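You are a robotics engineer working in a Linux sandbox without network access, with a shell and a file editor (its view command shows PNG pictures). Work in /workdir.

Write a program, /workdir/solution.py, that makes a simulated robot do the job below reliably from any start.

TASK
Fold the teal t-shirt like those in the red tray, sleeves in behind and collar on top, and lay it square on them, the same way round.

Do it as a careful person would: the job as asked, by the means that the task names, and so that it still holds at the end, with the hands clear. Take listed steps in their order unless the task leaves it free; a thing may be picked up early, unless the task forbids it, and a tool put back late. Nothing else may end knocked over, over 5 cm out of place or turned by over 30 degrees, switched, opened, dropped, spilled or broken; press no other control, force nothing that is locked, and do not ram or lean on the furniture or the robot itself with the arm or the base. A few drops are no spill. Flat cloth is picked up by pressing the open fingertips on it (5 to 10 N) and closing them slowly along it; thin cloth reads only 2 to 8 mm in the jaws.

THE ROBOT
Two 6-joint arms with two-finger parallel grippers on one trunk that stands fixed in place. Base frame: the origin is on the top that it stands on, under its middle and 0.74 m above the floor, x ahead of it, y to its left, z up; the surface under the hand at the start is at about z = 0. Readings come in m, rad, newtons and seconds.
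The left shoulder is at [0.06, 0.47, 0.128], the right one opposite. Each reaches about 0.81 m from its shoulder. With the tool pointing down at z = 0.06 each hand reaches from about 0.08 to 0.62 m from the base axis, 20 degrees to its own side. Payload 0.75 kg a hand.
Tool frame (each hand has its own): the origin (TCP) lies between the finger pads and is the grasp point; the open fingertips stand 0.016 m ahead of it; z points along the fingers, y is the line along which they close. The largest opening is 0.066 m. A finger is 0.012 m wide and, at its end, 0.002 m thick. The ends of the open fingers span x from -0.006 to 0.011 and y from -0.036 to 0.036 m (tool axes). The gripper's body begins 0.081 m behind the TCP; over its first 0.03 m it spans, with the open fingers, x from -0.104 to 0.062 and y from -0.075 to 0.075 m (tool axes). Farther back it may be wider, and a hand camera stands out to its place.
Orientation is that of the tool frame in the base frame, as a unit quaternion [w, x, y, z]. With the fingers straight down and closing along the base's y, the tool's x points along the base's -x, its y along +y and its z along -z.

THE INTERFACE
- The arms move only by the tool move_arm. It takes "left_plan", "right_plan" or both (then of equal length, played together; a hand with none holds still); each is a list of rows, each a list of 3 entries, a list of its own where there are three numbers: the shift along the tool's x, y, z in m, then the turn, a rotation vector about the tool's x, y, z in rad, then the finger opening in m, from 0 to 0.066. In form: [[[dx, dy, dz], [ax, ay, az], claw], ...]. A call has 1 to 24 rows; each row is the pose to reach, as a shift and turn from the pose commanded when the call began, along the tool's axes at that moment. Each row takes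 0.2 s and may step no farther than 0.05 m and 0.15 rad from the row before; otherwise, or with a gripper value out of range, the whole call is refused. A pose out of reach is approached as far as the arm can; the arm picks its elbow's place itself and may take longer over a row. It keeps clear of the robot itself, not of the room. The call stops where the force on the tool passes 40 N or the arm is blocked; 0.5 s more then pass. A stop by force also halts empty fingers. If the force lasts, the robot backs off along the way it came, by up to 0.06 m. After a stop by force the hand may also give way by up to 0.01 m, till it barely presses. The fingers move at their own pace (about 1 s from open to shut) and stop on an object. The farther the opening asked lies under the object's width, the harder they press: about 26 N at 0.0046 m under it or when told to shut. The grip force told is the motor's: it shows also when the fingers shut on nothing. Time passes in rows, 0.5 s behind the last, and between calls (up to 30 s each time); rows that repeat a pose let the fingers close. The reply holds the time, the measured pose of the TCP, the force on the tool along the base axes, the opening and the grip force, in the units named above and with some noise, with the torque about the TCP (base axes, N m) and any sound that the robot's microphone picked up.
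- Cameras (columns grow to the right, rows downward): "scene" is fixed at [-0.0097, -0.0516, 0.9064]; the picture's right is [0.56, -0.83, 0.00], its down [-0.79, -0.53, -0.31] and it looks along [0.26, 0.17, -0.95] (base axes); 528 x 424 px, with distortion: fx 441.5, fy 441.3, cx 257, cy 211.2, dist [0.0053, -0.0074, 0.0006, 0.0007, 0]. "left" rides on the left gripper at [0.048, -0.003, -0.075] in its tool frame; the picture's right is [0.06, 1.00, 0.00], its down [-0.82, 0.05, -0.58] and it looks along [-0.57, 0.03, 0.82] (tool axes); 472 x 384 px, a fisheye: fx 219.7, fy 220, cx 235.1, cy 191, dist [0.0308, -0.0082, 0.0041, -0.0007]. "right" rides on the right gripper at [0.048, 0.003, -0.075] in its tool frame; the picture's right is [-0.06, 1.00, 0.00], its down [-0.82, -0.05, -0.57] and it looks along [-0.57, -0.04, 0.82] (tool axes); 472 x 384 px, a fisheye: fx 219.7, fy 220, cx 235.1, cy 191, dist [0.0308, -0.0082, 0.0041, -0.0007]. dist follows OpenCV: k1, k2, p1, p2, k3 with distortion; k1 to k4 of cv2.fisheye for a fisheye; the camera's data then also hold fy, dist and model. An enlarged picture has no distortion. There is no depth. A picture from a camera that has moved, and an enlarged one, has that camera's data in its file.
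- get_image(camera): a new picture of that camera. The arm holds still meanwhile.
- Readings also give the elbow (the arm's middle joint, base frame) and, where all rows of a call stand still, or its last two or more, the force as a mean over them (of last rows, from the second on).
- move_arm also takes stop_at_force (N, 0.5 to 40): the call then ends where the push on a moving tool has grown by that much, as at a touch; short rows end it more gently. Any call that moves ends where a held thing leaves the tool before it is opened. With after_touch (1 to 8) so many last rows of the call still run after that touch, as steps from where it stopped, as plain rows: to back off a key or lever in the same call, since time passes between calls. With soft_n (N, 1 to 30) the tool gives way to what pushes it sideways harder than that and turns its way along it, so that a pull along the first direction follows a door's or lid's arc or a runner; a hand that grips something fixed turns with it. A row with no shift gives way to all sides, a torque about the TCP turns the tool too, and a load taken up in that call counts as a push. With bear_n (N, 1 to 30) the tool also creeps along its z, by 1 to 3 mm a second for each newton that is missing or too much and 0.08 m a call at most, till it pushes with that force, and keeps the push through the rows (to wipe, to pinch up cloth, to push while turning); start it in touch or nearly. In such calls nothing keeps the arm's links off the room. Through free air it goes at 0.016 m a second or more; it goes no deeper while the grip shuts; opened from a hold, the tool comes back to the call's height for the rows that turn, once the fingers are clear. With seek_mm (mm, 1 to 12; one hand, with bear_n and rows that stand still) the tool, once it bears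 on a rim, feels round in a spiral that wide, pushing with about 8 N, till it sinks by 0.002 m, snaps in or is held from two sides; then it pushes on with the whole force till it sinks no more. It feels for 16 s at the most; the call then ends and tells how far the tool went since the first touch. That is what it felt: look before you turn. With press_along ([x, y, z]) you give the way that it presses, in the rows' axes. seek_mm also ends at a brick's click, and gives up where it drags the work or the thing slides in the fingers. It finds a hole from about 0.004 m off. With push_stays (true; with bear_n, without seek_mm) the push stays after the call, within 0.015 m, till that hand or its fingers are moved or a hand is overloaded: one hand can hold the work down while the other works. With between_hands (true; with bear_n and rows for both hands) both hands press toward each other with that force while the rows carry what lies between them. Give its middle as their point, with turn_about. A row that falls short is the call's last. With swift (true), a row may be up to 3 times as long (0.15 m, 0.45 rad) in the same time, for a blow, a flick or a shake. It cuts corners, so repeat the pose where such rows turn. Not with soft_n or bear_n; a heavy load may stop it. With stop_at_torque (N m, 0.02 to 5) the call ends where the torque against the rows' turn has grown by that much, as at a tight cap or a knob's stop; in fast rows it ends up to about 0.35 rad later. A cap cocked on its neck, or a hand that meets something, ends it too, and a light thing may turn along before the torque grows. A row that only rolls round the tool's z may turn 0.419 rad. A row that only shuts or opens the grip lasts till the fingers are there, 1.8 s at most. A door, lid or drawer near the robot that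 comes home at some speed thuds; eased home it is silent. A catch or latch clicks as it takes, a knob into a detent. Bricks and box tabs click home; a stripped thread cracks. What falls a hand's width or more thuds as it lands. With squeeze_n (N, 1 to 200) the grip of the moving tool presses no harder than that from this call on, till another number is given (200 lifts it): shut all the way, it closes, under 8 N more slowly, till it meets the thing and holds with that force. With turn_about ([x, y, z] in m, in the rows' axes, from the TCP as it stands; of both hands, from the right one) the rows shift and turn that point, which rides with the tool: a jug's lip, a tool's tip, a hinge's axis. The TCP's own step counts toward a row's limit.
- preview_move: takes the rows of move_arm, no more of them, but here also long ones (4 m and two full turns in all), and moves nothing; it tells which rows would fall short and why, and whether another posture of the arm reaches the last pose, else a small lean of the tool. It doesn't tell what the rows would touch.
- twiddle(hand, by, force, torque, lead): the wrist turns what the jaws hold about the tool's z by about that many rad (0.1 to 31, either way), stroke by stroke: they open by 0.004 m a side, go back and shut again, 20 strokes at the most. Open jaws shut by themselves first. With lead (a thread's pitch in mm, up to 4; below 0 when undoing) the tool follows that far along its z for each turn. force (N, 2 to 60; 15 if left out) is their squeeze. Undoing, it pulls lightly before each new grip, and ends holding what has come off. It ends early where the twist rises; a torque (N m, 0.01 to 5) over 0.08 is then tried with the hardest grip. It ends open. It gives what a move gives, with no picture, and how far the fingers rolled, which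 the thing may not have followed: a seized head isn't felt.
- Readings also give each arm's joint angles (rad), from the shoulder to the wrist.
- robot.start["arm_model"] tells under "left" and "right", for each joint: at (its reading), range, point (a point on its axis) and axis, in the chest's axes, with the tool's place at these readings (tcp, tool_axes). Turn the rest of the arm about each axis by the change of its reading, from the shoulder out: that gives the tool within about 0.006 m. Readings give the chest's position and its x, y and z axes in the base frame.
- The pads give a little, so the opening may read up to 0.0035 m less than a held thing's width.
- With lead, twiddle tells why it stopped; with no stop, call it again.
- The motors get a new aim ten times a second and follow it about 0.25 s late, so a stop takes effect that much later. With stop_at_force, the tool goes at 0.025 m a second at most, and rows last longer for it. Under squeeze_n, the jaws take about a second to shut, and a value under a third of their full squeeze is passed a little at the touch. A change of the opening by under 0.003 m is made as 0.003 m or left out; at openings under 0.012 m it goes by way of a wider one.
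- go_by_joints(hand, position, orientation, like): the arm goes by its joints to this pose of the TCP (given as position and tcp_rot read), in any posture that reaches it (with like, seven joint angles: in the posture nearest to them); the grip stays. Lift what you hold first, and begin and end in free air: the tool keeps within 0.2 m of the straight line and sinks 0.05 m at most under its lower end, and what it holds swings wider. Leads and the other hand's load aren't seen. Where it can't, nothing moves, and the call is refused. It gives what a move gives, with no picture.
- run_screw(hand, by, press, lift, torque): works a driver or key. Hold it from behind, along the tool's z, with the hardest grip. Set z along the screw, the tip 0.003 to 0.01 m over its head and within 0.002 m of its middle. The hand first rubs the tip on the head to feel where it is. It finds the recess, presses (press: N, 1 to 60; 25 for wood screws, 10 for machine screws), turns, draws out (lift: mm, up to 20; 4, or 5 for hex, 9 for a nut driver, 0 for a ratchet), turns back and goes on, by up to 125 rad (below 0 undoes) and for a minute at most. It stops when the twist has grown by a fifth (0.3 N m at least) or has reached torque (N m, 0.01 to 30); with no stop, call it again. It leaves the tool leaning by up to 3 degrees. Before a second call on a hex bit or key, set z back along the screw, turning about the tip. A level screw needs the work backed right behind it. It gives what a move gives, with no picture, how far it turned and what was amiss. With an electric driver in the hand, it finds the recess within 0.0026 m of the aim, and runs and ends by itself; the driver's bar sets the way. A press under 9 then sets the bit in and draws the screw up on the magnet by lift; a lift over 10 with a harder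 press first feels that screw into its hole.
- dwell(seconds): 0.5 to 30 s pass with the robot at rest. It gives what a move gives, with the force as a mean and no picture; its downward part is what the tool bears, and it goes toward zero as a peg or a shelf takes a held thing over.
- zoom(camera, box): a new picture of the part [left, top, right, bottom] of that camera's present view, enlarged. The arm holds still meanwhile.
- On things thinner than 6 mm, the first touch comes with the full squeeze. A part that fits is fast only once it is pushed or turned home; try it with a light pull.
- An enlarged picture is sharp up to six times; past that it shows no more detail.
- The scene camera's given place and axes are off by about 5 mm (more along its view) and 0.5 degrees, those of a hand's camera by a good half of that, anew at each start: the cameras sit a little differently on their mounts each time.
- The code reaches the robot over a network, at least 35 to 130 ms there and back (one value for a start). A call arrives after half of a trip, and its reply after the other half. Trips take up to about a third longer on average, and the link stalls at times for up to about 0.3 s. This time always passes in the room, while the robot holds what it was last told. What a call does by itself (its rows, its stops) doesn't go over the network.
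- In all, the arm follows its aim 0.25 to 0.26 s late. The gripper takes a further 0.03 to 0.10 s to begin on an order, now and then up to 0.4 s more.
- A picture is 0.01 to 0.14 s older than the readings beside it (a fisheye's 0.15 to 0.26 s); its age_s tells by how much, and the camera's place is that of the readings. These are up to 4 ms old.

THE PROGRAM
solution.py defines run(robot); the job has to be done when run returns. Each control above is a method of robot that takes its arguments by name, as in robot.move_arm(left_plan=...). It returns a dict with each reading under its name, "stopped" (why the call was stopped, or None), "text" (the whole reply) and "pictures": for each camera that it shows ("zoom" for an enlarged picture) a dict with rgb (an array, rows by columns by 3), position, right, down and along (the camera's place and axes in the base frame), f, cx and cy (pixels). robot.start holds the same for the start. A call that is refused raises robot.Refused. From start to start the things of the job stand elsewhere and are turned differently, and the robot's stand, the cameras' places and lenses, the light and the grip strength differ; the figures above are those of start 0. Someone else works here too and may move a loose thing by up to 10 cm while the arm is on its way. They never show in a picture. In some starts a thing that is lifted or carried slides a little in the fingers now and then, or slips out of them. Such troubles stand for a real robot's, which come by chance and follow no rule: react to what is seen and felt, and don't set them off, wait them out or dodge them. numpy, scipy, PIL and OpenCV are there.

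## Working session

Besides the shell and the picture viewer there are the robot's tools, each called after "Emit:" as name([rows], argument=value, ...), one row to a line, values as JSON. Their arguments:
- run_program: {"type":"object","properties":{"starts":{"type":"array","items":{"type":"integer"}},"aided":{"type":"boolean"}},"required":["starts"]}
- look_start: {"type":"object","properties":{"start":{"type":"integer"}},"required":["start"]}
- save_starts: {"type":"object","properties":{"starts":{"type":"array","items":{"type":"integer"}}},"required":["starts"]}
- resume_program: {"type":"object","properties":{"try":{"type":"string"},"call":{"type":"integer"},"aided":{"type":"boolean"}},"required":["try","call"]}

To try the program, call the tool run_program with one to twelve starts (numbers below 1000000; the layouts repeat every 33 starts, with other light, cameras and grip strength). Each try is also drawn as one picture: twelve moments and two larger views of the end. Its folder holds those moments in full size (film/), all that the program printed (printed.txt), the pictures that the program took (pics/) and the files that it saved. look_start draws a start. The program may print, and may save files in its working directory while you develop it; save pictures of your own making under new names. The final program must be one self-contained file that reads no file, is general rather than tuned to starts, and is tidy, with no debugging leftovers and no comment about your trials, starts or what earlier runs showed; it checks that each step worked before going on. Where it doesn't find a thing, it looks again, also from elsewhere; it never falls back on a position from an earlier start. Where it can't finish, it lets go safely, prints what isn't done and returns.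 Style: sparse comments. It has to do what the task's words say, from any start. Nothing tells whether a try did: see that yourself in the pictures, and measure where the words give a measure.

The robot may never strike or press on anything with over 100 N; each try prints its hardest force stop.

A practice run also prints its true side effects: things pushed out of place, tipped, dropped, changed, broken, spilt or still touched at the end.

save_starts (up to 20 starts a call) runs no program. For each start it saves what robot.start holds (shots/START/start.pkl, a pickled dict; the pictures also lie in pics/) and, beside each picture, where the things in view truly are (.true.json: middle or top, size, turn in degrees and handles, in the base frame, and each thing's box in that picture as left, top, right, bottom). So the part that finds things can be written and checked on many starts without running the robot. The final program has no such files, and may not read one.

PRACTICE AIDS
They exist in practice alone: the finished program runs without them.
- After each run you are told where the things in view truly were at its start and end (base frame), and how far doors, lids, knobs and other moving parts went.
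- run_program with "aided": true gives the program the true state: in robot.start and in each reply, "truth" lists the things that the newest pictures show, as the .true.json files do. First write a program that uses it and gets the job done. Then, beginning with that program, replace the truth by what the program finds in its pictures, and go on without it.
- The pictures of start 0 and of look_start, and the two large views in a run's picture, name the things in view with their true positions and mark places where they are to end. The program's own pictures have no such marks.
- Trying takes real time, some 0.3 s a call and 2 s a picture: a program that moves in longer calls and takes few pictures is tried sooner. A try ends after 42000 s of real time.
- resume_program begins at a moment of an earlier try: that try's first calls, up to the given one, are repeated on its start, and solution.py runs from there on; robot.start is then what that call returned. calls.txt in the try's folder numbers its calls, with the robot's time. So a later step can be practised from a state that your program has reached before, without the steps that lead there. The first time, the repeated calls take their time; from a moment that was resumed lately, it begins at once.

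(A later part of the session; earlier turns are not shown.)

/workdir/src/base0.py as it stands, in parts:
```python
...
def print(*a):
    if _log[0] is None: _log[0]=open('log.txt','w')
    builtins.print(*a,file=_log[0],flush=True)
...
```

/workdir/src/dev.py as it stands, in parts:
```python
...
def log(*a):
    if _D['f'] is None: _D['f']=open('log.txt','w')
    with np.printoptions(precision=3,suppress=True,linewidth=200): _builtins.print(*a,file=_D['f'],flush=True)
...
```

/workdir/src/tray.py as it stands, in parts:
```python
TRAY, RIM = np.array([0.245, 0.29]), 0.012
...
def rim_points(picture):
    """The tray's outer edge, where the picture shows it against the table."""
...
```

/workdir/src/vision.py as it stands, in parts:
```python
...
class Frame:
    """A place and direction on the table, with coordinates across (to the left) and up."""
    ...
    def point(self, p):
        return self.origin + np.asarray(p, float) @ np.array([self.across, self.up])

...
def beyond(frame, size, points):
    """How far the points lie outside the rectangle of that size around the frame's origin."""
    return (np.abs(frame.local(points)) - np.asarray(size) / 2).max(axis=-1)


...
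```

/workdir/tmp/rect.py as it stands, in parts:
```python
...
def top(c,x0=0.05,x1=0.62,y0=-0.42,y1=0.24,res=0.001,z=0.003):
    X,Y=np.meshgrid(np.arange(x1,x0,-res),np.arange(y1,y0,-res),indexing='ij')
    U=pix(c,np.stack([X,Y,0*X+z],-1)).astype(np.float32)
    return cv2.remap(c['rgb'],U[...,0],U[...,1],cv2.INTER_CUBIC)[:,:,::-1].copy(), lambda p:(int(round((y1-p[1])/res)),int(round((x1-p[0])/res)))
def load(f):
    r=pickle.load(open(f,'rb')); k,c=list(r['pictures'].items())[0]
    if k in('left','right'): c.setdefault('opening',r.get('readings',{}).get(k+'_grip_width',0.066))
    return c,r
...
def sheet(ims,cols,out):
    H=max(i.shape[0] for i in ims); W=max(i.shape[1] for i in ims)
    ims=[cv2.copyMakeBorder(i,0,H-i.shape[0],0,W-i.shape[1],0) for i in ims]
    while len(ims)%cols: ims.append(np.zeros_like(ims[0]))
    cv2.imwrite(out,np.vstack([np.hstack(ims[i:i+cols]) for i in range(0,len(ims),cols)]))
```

View /workdir/tmp/v.png

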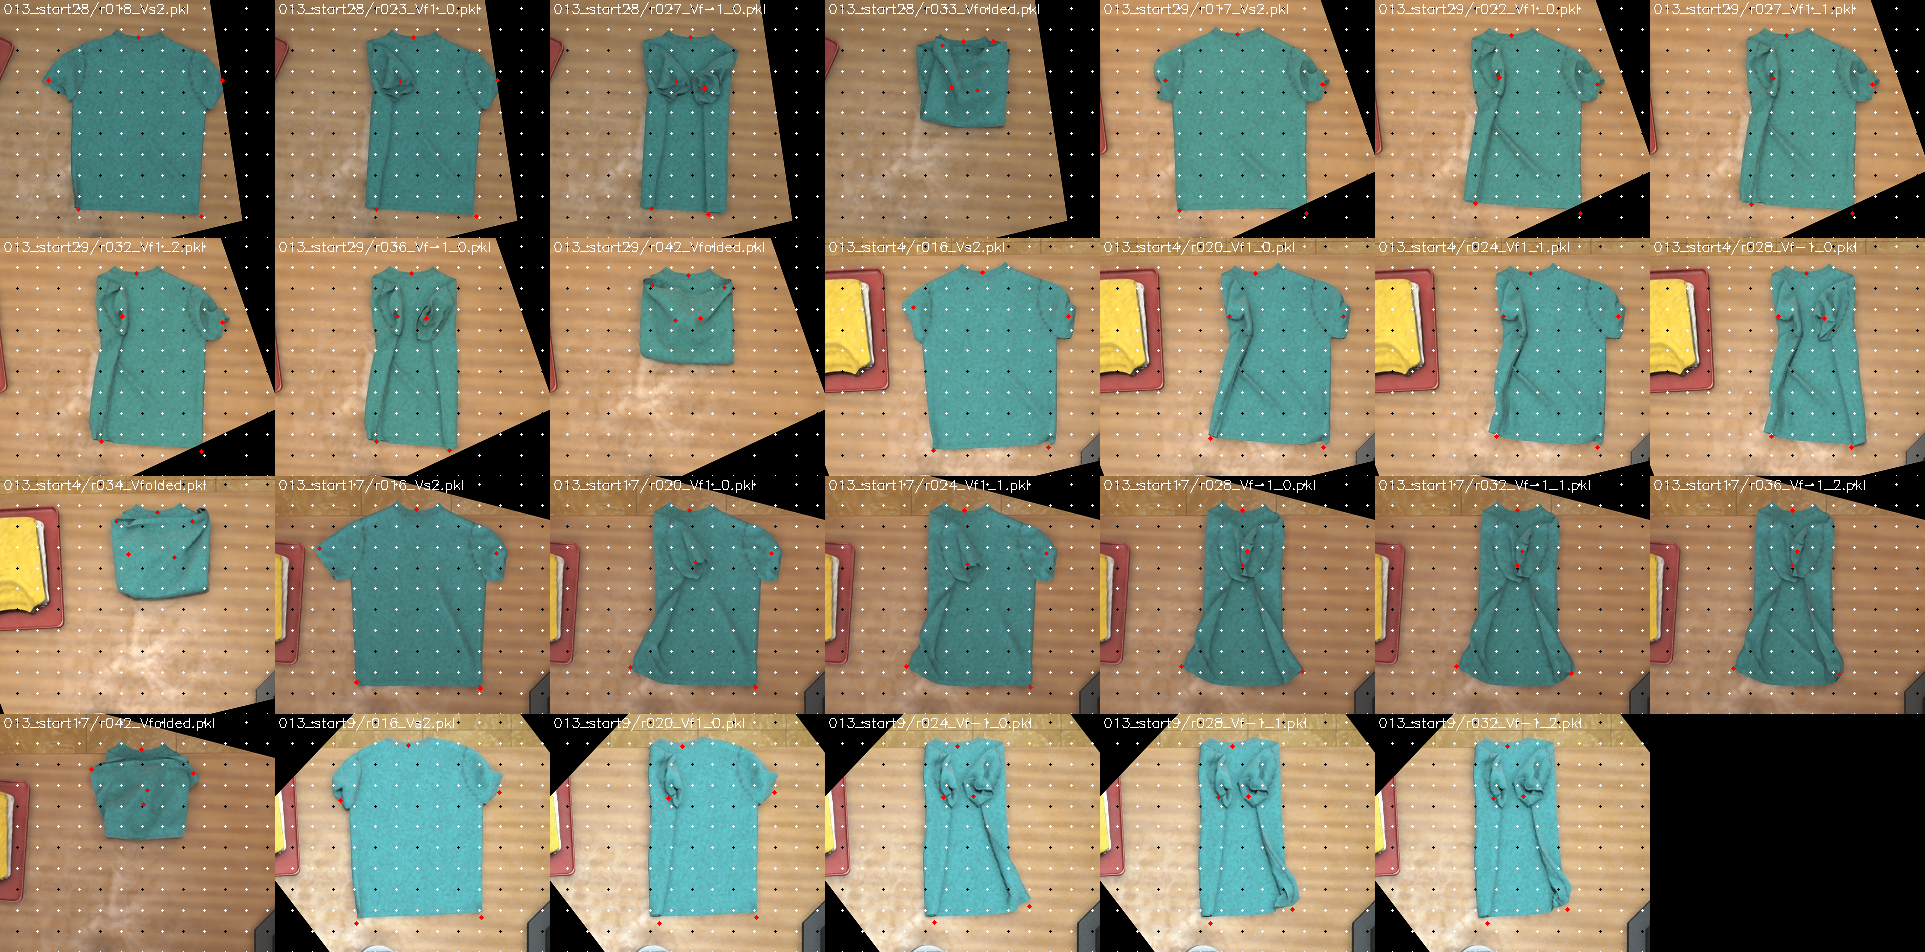

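```bash
cd /workdir; cat tmp/lib.py; cat tmp/fake.py; head -30 runs/014_start114/log.txt | cut -c1-200
```

```text
import sys,glob,pickle,json,time
sys.path.insert(0,'/workdir/tmp')
import rect
from rect import sheet,load
for _f in ('motion','vision'): exec(open(f'/workdir/src/{_f}.py').read())
def show(view,x0=0.03,x1=0.65,y0=-0.45,y1=0.3,res=0.002,name=''):
    im,to=rect.top(view.pictures[0],x0,x1,y0,y1,res,view.height)
    for p in view.pictures[1:]:
        im2,_=rect.top(p,x0,x1,y0,y1,res,view.height); m=im.sum(2)==0; im[m]=im2[m]
    for p in view.outline: cv2.circle(im,to(p),0,(255,255,255),-1)
    for p in view.cut: cv2.circle(im,to(p),1,(0,0,255),-1)
    cv2.putText(im,name,(3,13),0,0.45,(255,255,255),1)
    return im,to
# kinematic stand-in: checks code paths and row limits only
import sys,pickle,json,numpy as np,os,cv2,time
from scipy.spatial.transform import Rotation as Rot
class Refused(Exception): pass
PAT=np.array([[0,0],[0.158,0],[0.159,0.255],[0.204,0.252],[0.245,0.336],[0.128,0.397],[0.06,0.424],[0.05,0.436],[0.025,0.427],[0,0.425]]); PAT=np.r_[PAT,PAT[::-1]*[-1,1]]
_g=np.stack(np.meshgrid(np.arange(-.25,.25,.0015),np.arange(0,.44,.0015)),-1).reshape(-1,2)
MAT=_g[[cv2.pointPolygonTest(PAT.astype(np.float32),tuple(map(float,p)),False)>=0 for p in _g]]
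def rays(c):
    h,w=c['rgb'].shape[:2]; u,v=np.meshgrid(np.arange(w),np.arange(h)); x=(u-c['cx'])/c['f']; y=(v-c['cy'])/c['f']
    if c.get('model')=='fisheye':
        r=np.hypot(x,y)+1e-9; t=r/(1+0.025*r*r); return np.stack([np.sin(t)*x/r,np.sin(t)*y/r,np.cos(t)],-1)
    return np.stack([x,y,1+0*x],-1)
class Fake:
    Refused=Refused
    def __init__(s,n):
        s.start=pickle.load(open(f'/workdir/shots/{n}/start.pkl','rb')); T=s.start['truth']=json.load(open(f'/workdir/shots/{n}/pics/000_scene.true.json'))['things']; s.r=dict(s.start)
        if len(T)<4: T+=[dict(T[1],name='red tray')]
        s.pile=[t for t in T if 'yellow' in t['name']][0]; a,b=np.array(T[0]['own_corners'])[2:,:2]; d=(b-a)/np.linalg.norm(b-a); n_=np.array([-d[1],d[0]])
        m=_g-[0,.22]; m=m[abs(m[:,0])/.125+abs(m[:,1])/.11<1]; s.P=(a+b)/2+m[:,:1]*d+m[:,1:]*n_; s.z=0.004; s.held={}; s.top=0; s.cam={}; s.sun=None; s.flipped=a[1]<b[1]
        for h in('left','right'):
            c=s.start['pictures'][h]; R=s.R(h); s.cam[h]=(R.inv().apply(c['position']-s.r[h+'_position']),R.inv().apply([c['right'],c['down'],c['along']]))
        s.short=[]
    def R(s,h): q=s.r[h+'_tcp_rot']; return Rot.from_quat(list(q[1:])+[q[0]])
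    def tip(s,h): return np.array(s.r[h+'_position'])+s.R(h).apply([0,0,.016])
    def move_arm(s,left_plan=None,right_plan=None,**kw):
        r=dict(s.r); k=3 if kw.get('swift') else 1; let={}
        for h,pl in (('left',left_plan),('right',right_plan)):
            if pl is None: continue
            assert 1<=len(pl)<=24
            R=s.R(h); p0=np.zeros(3); R0=Rot.identity(); P0=np.array(r[h+'_position'])
            for d,a,g in pl:
                assert np.linalg.norm(np.array(d)-p0)<=0.05*k,(d,p0); assert (R0.inv()*Rot.from_rotvec(a)).magnitude()<=0.15*k; assert 0<=g<=0.066
                p0=np.array(d); R0=Rot.from_rotvec(a); p=P0+R.apply(p0)
                w=p-0.2*(R*R0).apply([0,0,1])-[0.06,0.47*(1 if h=='left' else -1),0.128]
                if not 0.14<np.linalg.norm(w)<0.595: s.short.append((h,np.round(p,2).tolist()))
                X=(R*R0).apply([0,1,0]); off=(np.arctan2(X[1],X[0])-np.pi/2-np.arctan2(w[1],w[0])+np.pi)%(2*np.pi)-np.pi; s.roll=max(getattr(s,'roll',0),abs(off))
                if h in s.held: s.top=max(s.top,p[2])
            r[h+'_position']=list(p); q=(R*R0).as_quat(); r[h+'_tcp_rot']=[q[3],*q[:3]]; r[h+'_grip_width']=max(g,0.004); r[h+'_grip_force']=15*(g==0); n=len(pl)
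            s.r=r
            if g==0 and h not in s.held: s.held[h]=(s.tip(h)[:2],s.R(h)); s.top=0
            if g>0.01 and h in s.held: let[h]=s.held.pop(h)
        if let: s.lay(let)
        r['time_s']+=n*0.2+0.6+(2 if 'squeeze_n' in kw else 0); s.r=r; return r
    def lay(s,let):
        a=np.mean([p for p,_ in let.values()],0); b=np.mean([s.tip(h)[:2] for h in let],0); h0=list(let)[0]
        t=np.radians(s.pile['yaw']); A=np.array([[np.cos(t),np.sin(t)],[-np.sin(t),np.cos(t)]]); c=np.array(s.pile['centre'][:2])
        if len(let)==1 and abs((abs((a-c)@A.T)-[.1225,.145]).max())<.012:
            w=(s.R(h0)*let[h0][1].inv()).as_rotvec()[2]; M=np.array([[np.cos(w),np.sin(w)],[-np.sin(w),np.cos(w)]])
            if s.z>.05: s.P=b+(s.P-a)@M
            for t in s.start['truth'][1:]: t['centre']=[*map(float,b+(np.array(t['centre'][:2])-a)@M),0]; t['yaw']+=np.degrees(w)
        elif len(let)==2 and s.tip(h0)[2]>0.05:
            m=_g[(abs(_g[:,0])<.095)&(_g[:,1]<.23)]-[0.004,.11]; s.P=c+m@A; s.z=0.06
        elif len(let)==2 and s.top>0.28:
            v=s.tip('left')[:2]-s.tip('right')[:2]; v/=np.linalg.norm(v); u=np.array([v[1],-v[0]]); m=MAT.copy(); sun=None
            if s.top<0.45:
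                m[:,1]=-abs(m[:,1]-.3)-.01; u=u*np.sign(b[0]-.3); sun=np.array([0,-.025])
            elif abs(u[1])>.8: u=-u*np.sign(u[1]*c[1]); s.flipped=False; m=m[m[:,1]<.25]
            else: u=u*np.sign(.33-b[0]); m[:,1]-=0.008; sun=np.array([0,.29]) if s.flipped else None
            s.P=b+m[:,:1]*v+m[:,1:]*u; s.sun=None if sun is None else b+sun[1]*u
        elif np.linalg.norm(b-a)>0.02:
            d=(b-a)/np.linalg.norm(b-a); t=(s.P-(a+b)/2)@d; s.P=s.P-2*np.minimum(t,0)[:,None]*d
    def render(s,c):
        D=rays(c)@np.array([c['right'],c['down'],c['along']]); im=np.zeros(D.shape,np.uint8); im[:]=(190,150,110)
        hit=lambda z:(c['position']+D*((z-c['position'][2])/np.minimum(D[...,2],-1e-3))[...,None])[...,:2]
        t=np.radians(s.pile['yaw']); A=np.array([[np.cos(t),np.sin(t)],[-np.sin(t),np.cos(t)]])
        for z,w,l,col in((.012,.245,.29,(160,80,75)),(.044,.189,.229,(220,190,70))):
            im[(abs((hit(z)-s.pile['centre'][:2])@A.T)<[w/2,l/2]).all(-1)]=col
        q=(hit(.044)-s.pile['centre'][:2])@A.T; im[(abs(np.hypot(q[...,0],q[...,1]-.102)-.057)<.003)&(q[...,1]<.1)]=(180,150,50)
        M=np.zeros((600,800),np.uint8); I=np.clip(np.round((s.P+[.2,.8])/.002).astype(int),0,[599,799]); M[I[:,0],I[:,1]]=1; M=cv2.morphologyEx(M,cv2.MORPH_CLOSE,np.ones((3,3)))
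        I=np.clip(np.round((hit(s.z)+[.2,.8])/.002),0,[599,799]).astype(int); im[M[I[...,0],I[...,1]]>0]=(80,160,160)
        if s.sun is not None: im[np.linalg.norm(hit(s.z)-s.sun,axis=-1)<0.015]=(230,220,120)
        return dict(c,rgb=im)
    def get_image(s,camera):
        c=dict(s.start['pictures'][camera]); c.pop('masks',None)
        if camera!='scene':
            R=s.R(camera); c['position']=s.r[camera+'_position']+R.apply(s.cam[camera][0]); c['right'],c['down'],c['along']=R.apply(s.cam[camera][1])
        return {'stopped':None,'text':'','pictures':{camera:s.render(c)},'truth':s.start['truth']}
    def zoom(s,camera,box): r=s.get_image(camera); r['pictures']['zoom']=r['pictures'].pop(camera); return r
    def dwell(s,seconds): return s.r
if __name__=='__main__':
    sys.path.insert(0,'/workdir'); import solution,shutil
    for n in sys.argv[1:]:
        shutil.rmtree(f'/tmp/fk/{n}',ignore_errors=True); os.makedirs(f'/tmp/fk/{n}'); os.chdir(f'/tmp/fk/{n}')
        if hasattr(solution,'_D'): solution._D.update(f=None,n=0,calls=0)
        f=Fake(int(n)); solution.run(f); print(n,'ok',round(f.r['time_s']),'short:',f.short[:2],len(f.short),'roll',round(f.roll,2))
{'rise': 0.3, 'lift': 0.2, 'short': 0.045, 'grasp': 'open', 'tilt': 0.15}
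  mv1 t=3.0 w=9 n=12  | l [0.251, 0.479, 0.201] e[1, -1, 1] r0 F[3, 0, 2] g65.9/0 | r [0.248, -0.519, 0.197] e[-2, 1, -3] r1 F[3, -2, 2] g65.9/0
  pic1 call2 scene
  mv3 t=5.5 w=20 n=9  | r [0.161, -0.235, 0.348] e[-2, -5, -2] r1 F[-1, -2, -4] g65.9/0
  pic2 call4 right
  tray [ 0.178 -0.208] 10.6 [ 0.309 -0.082 -1.237 -0.471  0.931 -0.7    1.242 -0.759  0.466  0.471 -0.931 -0.326] [439, 464] 0.9
  TRAY err [-3.619  9.272] -0.4 [0.182, -0.217, 0.007] -79.0
  mv5 t=8.4 w=30 n=9  | r [0.248, -0.52, 0.199] e[-2, 0, -1] r1 F[1, 0, 2] g65.9/0
  pic3 call6 scene
  mv7 t=10.8 w=42 n=8  | r [0.17, -0.225, 0.35] e[-3, -4, 0] r1 F[-1, -3, -4] g65.9/0
  pic4 call8 right
  tray [ 0.178 -0.208] 10.5 [ 0.384 -0.026 -1.064 -0.456  0.999  0.11   1.294 -0.812  0.385  0.457 -0.999 -0.291] [423, 463] 0.86
  TRAY err [-3.529  9.24 ] -0.5 [0.182, -0.217, 0.007] -79.0
  mv9 t=13.3 w=52 n=7  | r [0.302, -0.098, 0.113] e[-1, 1, 7] r1 F[0, 0, 2] g32.0/0
  pic5 call10 right
  mv11 t=16.6 w=65 n=13  | r [0.247, -0.519, 0.194] e[-3, 1, -7] r1 F[1, 0, -2] g32.0/0
  pic6 call12 scene
  mv13 t=19.0 w=74 n=8  | r [0.17, -0.226, 0.35] e[-3, -5, 0] r1 F[-2, -2, -4] g65.9/0
  pic7 call14 right
  tray [ 0.179 -0.207] 10.6 [ 0.245 -0.057 -1.31  -0.427  0.902 -0.33   1.28  -0.832  0.426  0.428 -0.902 -0.304] [414, 467] 0.85
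  TRAY err [-3.306  9.641] -0.4 [0.182, -0.217, 0.007] -79.0
  mv15 t=21.2 w=83 n=7  | r [0.302, -0.097, 0.113] e[-1, 2, 7] r1 F[0, 1, 1] g32.0/0
  pic8 call16 right
  mv17 t=24.6 w=98 n=13  | r [0.247, -0.52, 0.193] e[-3, 0, -7] r1 F[-1, 0, -2] g32.0/0
  pic9 call18 scene
  mv19 t=27.0 w=109 n=8  | r [0.169, -0.225, 0.349] e[-4, -5, -1] r1 F[-1, -2, -3] g65.9/0
  pic10 call20 right
  tray [ 0.177 -0.208] 10.5 [ 0.4    0.031 -0.997 -0.368  0.976 -0.122  1.245 -0.758  0.305  0.369 -0.977 -0.284] [421, 465] 0.86
  TRAY err [-4.697  8.772] -0.5 [0.182, -0.217, 0.007] -79.0
  mv21 t=29.4 w=119 n=7  | r [0.3, -0.098, 0.113] e[-1, 1, 7] r1 F[0, 1, 2] g32.0/0
```

```bash
cd /workdir; cat > tmp/t_rim.py <<'E'
exec(open('/workdir/tmp/lib.py').read()); log=lambda *a:None; exec(open('/workdir/src/tray.py').read())
ims=[]
import re
for d in sorted(glob.glob('runs/014_*')):
    L=open(d+'/log.txt').read().split('\n'); fr=None; k=0
    for i,l in enumerate(L):
        m=re.match(r'  tray \[(.*?)\] (\S+)',l)
        if m: fr=Frame(list(map(float,m.group(1).split())),np.radians(float(m.group(2))))
        m=re.match(r'  pic(\d+) call\d+ (left|right)',l)
        if m and re.search(r'g3[12]\.\d/',L[i-1]) and L[i-1].count('|')==1 and k<4:
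            c,r=load(glob.glob(f'{d}/r{int(m.group(1)):03d}_*')[0]); c['opening']=.032; k+=1
            rim=rim_points(c); b=beyond(fr,TRAY,rim); print(d,m.group(1),len(rim),np.percentile(b,[10,40,60,90]).round(3) if len(rim) else None)
            if k==1:
                im,to=rect.top(c,fr.origin[0]-.25,fr.origin[0]+.25,fr.origin[1]-.25,fr.origin[1]+.25,.0012,.012)
                for p in rim: cv2.circle(im,to(p),1,(255,0,0),-1)
                cv2.polylines(im,[np.array([to(p) for p in fr.point(TRAY/2*[[1,1],[1,-1],[-1,-1],[-1,1]])])],True,(0,255,0)); ims.append(im)
sheet(ims,3,'tmp/v.png')
E
rm -f tmp/v.png; python3 tmp/t_rim.py
```

```text
runs/014_start103 5 92 [-0.03  -0.013 -0.001  0.001]
runs/014_start103 43 119 [-0.025 -0.021  0.003  0.007]
runs/014_start103 46 108 [-0.022 -0.01   0.004  0.006]
runs/014_start103 49 125 [-0.038 -0.024 -0.001  0.007]
runs/014_start114 5 158 [-0.022 -0.019 -0.017  0.001]
runs/014_start114 8 159 [-0.024 -0.021 -0.019  0.001]
runs/014_start114 11 160 [-0.024 -0.021 -0.018  0.002]
runs/014_start114 14 161 [-0.025 -0.021 -0.018  0.001]
runs/014_start116 5 76 [-0.017 -0.001  0.001  0.002]
runs/014_start116 43 73 [-0.019 -0.001  0.     0.001]
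runs/014_start116 66 86 [-0.035 -0.004 -0.003 -0.001]
runs/014_start128 58 58 [-0.007 -0.004 -0.002  0.   ]
runs/014_start129 5 103 [-0.024 -0.017 -0.009 -0.007]
runs/014_start129 8 128 [-0.026 -0.023 -0.011 -0.006]
runs/014_start129 11 72 [-0.018 -0.009 -0.008 -0.007]
```

View /workdir/tmp/v.png

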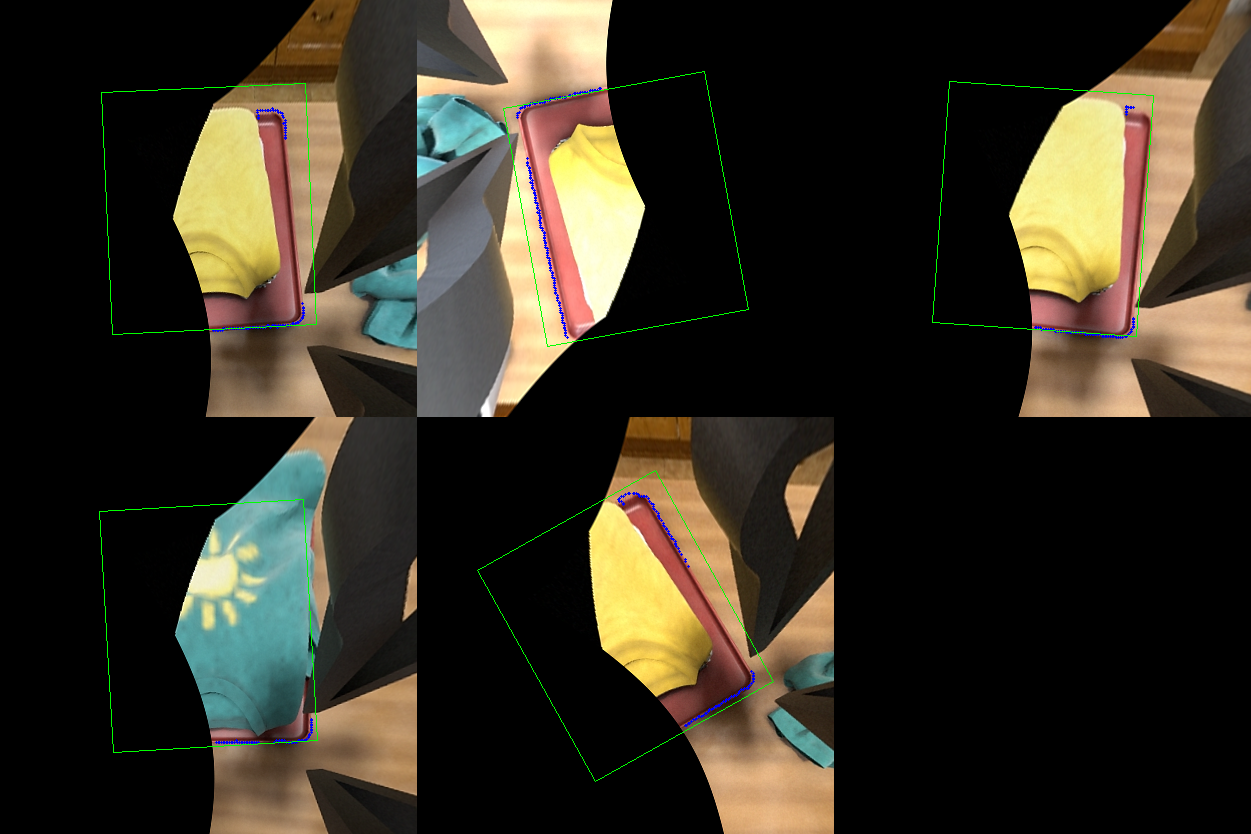

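```bash
cd /workdir; python3 - <<'E'
import re,glob,pickle,numpy as np
for d in sorted(glob.glob('runs/01[34]_*')):
    for l in open(d+'/log.txt'):
        if l.startswith('  mv'):
            for m in re.finditer(r'e\[(.*?)\] r(\d+)',l):
                e=np.array(eval(m.group(1)+',')); 
                if np.linalg.norm(e)>20 or int(m.group(2))>5: print(d[5:],l[:190].rstrip()); break
r=pickle.load(open('runs/014_start128/r003_scene.pkl','rb'))['readings']; print({k:v for k,v in r.items() if 'joint' in k or 'elbow' in k})
s=pickle.load(open('shots/0/start.pkl','rb')); print([j['range'] for j in s['arm_model']['left']['joints']] if 'joints' in s['arm_model']['left'] else s['arm_model']['left'])
E
```

```text
014_start103   mv152 t=199.7 w=3134 n=2  | r [0.456, -0.123, 0.031] e[5, 5, 21] r2 F[-3, -2, 16] g64.8/0
014_start116   mv124 t=160.5 w=3102 n=22  | l [0.236, 0.279, 0.09] e[12, -4, 18] r28 F[1, 0, 2] g1.4/16 | r [0.251, 0.121, 0.079] e[14, 0, -1] r2 F[2, 7, -1] g2.2/16
014_start116   mv127 t=162.2 w=3143 n=1  | l [0.236, 0.28, 0.09] e[13, -3, 18] r28 F[2, 0, 2] g30.6/0 | r [0.251, 0.121, 0.079] e[14, 0, -1] r2 F[2, 2, 0] g30.2/0
014_start116   mv128 t=163.3 w=3170 n=2  | l [0.215, 0.304, 0.114] e[17, -9, 33] r28 F[1, -2, 0] g30.6/0 | r [0.236, 0.101, 0.11] e[14, 2, 1] r1 F[2, 7, -1] g30.2/0
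014_start116   mv129 t=168.1 w=3189 n=20  | l [0.313, 0.422, 0.26] e[63, -58, 60] r28 F[-4, 2, -3] g30.6/0 | r [0.262, -0.519, 0.208] e[12, 1, 8] r1 F[-2, 0, -3] g30.2/0
014_start116   mv131 t=169.6 w=3197 n=7  | l [0.349, 0.299, 0.271] e[49, 78, -79] r40 F[-4, 4, -2] g65.9/0
014_start116   mv133 t=172.2 w=3208 n=7  | l [0.157, 0.534, 0.274] e[-93, 54, 74] r39 F[2, 0, 3] g65.9/0
014_start116   mv137 t=174.5 w=3218 n=7  | l [0.348, 0.308, 0.268] e[46, 83, -82] r41 F[-5, 3, -3] g65.9/0
014_start116   mv139 t=177.0 w=3239 n=7 stopped in row 7 (left hand): the force on the tool passed its limit at 40 N (the readings are from after the stop); the commanded pose is now the measured one | l
014_start116   mv141 t=179.6 w=3299 n=6 stopped in row 6 (left hand): the force on the tool passed its limit at 58 N (the readings are from after the stop); the commanded pose is now the measured one | l
{'left_joint angles': [-0.058, -0.562, 0.0, 2.18, 0.014, 1.527, -0.058], 'left_elbow': [-0.049, 0.4642, 0.4141], 'right_joint angles': [-0.278, -0.538, 0.0, 2.173, 0.014, 1.517, -0.276], 'right_elbow': [-0.0389, -0.442, 0.416], "left joints allow a turn about the tool's z of": [2.967, -2.967]}
{'at': [0.39706, -0.13282, 0.0, 1.61373, -0.00122, 1.67499, 0.39427], 'range': [[-3.05433, 3.05433], [-1.81514, 1.22173], [0.0, 0.0], [0.03491, 3.10669], [-3.05433, 3.05433], [-1.8326, 2.19911], [-3.05433, 3.05433]], 'point': [[0.06, 0.47, -0.048], [0.06, 0.47, 0.0], [0.06, 0.47, 0.0], [0.0778, 0.4625, 0.3053], [0.2615, 0.3855, 0.3232], [0.3533, 0.347, 0.3322], [0.352, 0.3477, 0.2274]], 'axis': [[0.0, 0.0, -1.0], [0.3867, 0.9222, 0.0], [0.0, 0.0, 0.0], [0.3867, 0.9222, 0.0], [-0.9185, 0.3852, -0.0897], [0.3866, 0.9222, 0.0011], [0.0128, -0.0066, 0.9999]], 'slides': [False, False, False, False, False, False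, False], 'tcp': [0.3509, 0.3483, 0.1325], 'tool_axes': [[-0.9999, 0.0019, 0.012], [0.002, 1.0, 0.0066], [-0.012, 0.0066, -0.9999]]}
```

```bash
cd /workdir; grep -A1 "mv124" runs/014_start116/log.txt | cut -c1-900; grep -n "mv14[0-9]\|mv15[0-9]" runs/014_start103/log.txt | cut -c1-200
```

```text
  mv124 t=160.5 w=3102 n=22  | l [0.236, 0.279, 0.09] e[12, -4, 18] r28 F[1, 0, 2] g1.4/16 | r [0.251, 0.121, 0.079] e[14, 0, -1] r2 F[2, 7, -1] g2.2/16
   TEXT  .0, 1.332, -0.457, 0.588, -0.129] right_elbow: [0.111, -0.256, 0.34] left joints allow a turn about the tool's z of: [1.396, -3.316] right joints allow a turn about the tool's z of: [3.142, -2.793] chest position: [-0.0001, 0.0, 0.1279] chest axes: [[1.0, 0.0, 0.0], [0.0, 1.0, 0.0], [0.0, 0.0, 1.0]]
189:  mv140 t=185.0 w=2904 n=7  | l [0.301, 0.212, 0.351] e[-2, 4, 1] r0 F[-4, 4, -5] g65.7/0
193:  mv142 t=187.2 w=2913 n=7  | l [0.25, 0.48, 0.199] e[-1, 0, -1] r1 F[3, 0, 2] g65.7/0
198:  mv144 t=190.3 w=2922 n=12  | l [0.451, 0.02, 0.06] e[1, 3, -1] r1 F[-6, 6, 0] g49.8/0 | r [0.442, -0.126, 0.061] e[0, -4, 0] r1 F[-4, -2, 1] g49.8/0
203:  mv147 t=192.0 w=2943 n=4  | l [0.463, 0.027, 0.029] e[3, -2, 19] r1 F[-3, 5, 18] g48.0/0 | r [0.453, -0.127, 0.029] e[2, 1, 19] r1 F[-11, -9, 22] g47.4/0
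204:  mv148 t=192.7 w=2963 n=1  | l [0.462, 0.027, 0.029] e[3, -2, 9] r1 F[-2, 2, 12] g48.9/0 | r [0.453, -0.127, 0.029] e[2, 1, 9] r1 F[-7, -6, 15] g48.0/0
205:  mv149 t=196.4 w=3060 n=1  | l [0.462, 0.027, 0.026] e[2, -2, 6] r1 F[0, 1, 5] g2.1/17 | r [0.454, -0.127, 0.025] e[3, 1, 5] r1 F[2, 1, 2] g0.0/25
206:  mv150 t=197.2 w=3074 n=1  | r [0.451, -0.128, 0.025] e[0, 0, -10] r1 F[3, 2, -1] g0.0/25
207:  mv151 t=198.7 w=3111 n=1  | r [0.45, -0.126, 0.032] e[-1, 2, -3] r1 F[0, 0, 2] g65.7/0
208:  mv152 t=199.7 w=3134 n=2  | r [0.456, -0.123, 0.031] e[5, 5, 21] r2 F[-3, -2, 16] g64.8/0
210:  mv153 t=200.5 w=3151 n=1  | r [0.456, -0.123, 0.032] e[4, 5, 9] r2 F[0, 0, 8] g65.7/0
211:  mv154 t=204.4 w=3260 n=1  | r [0.454, -0.126, 0.027] e[3, 1, 5] r0 F[-3, -1, 6] g6.9/15
214:  mv157 t=206.7 w=3312 n=8  | l [0.348, 0.027, 0.296] e[1, -1, -6] r1 F[-2, 2, -3] g2.1/16 | r [0.346, -0.129, 0.291] e[4, -1, -11] r1 F[1, 0, -2] g6.6/14
```

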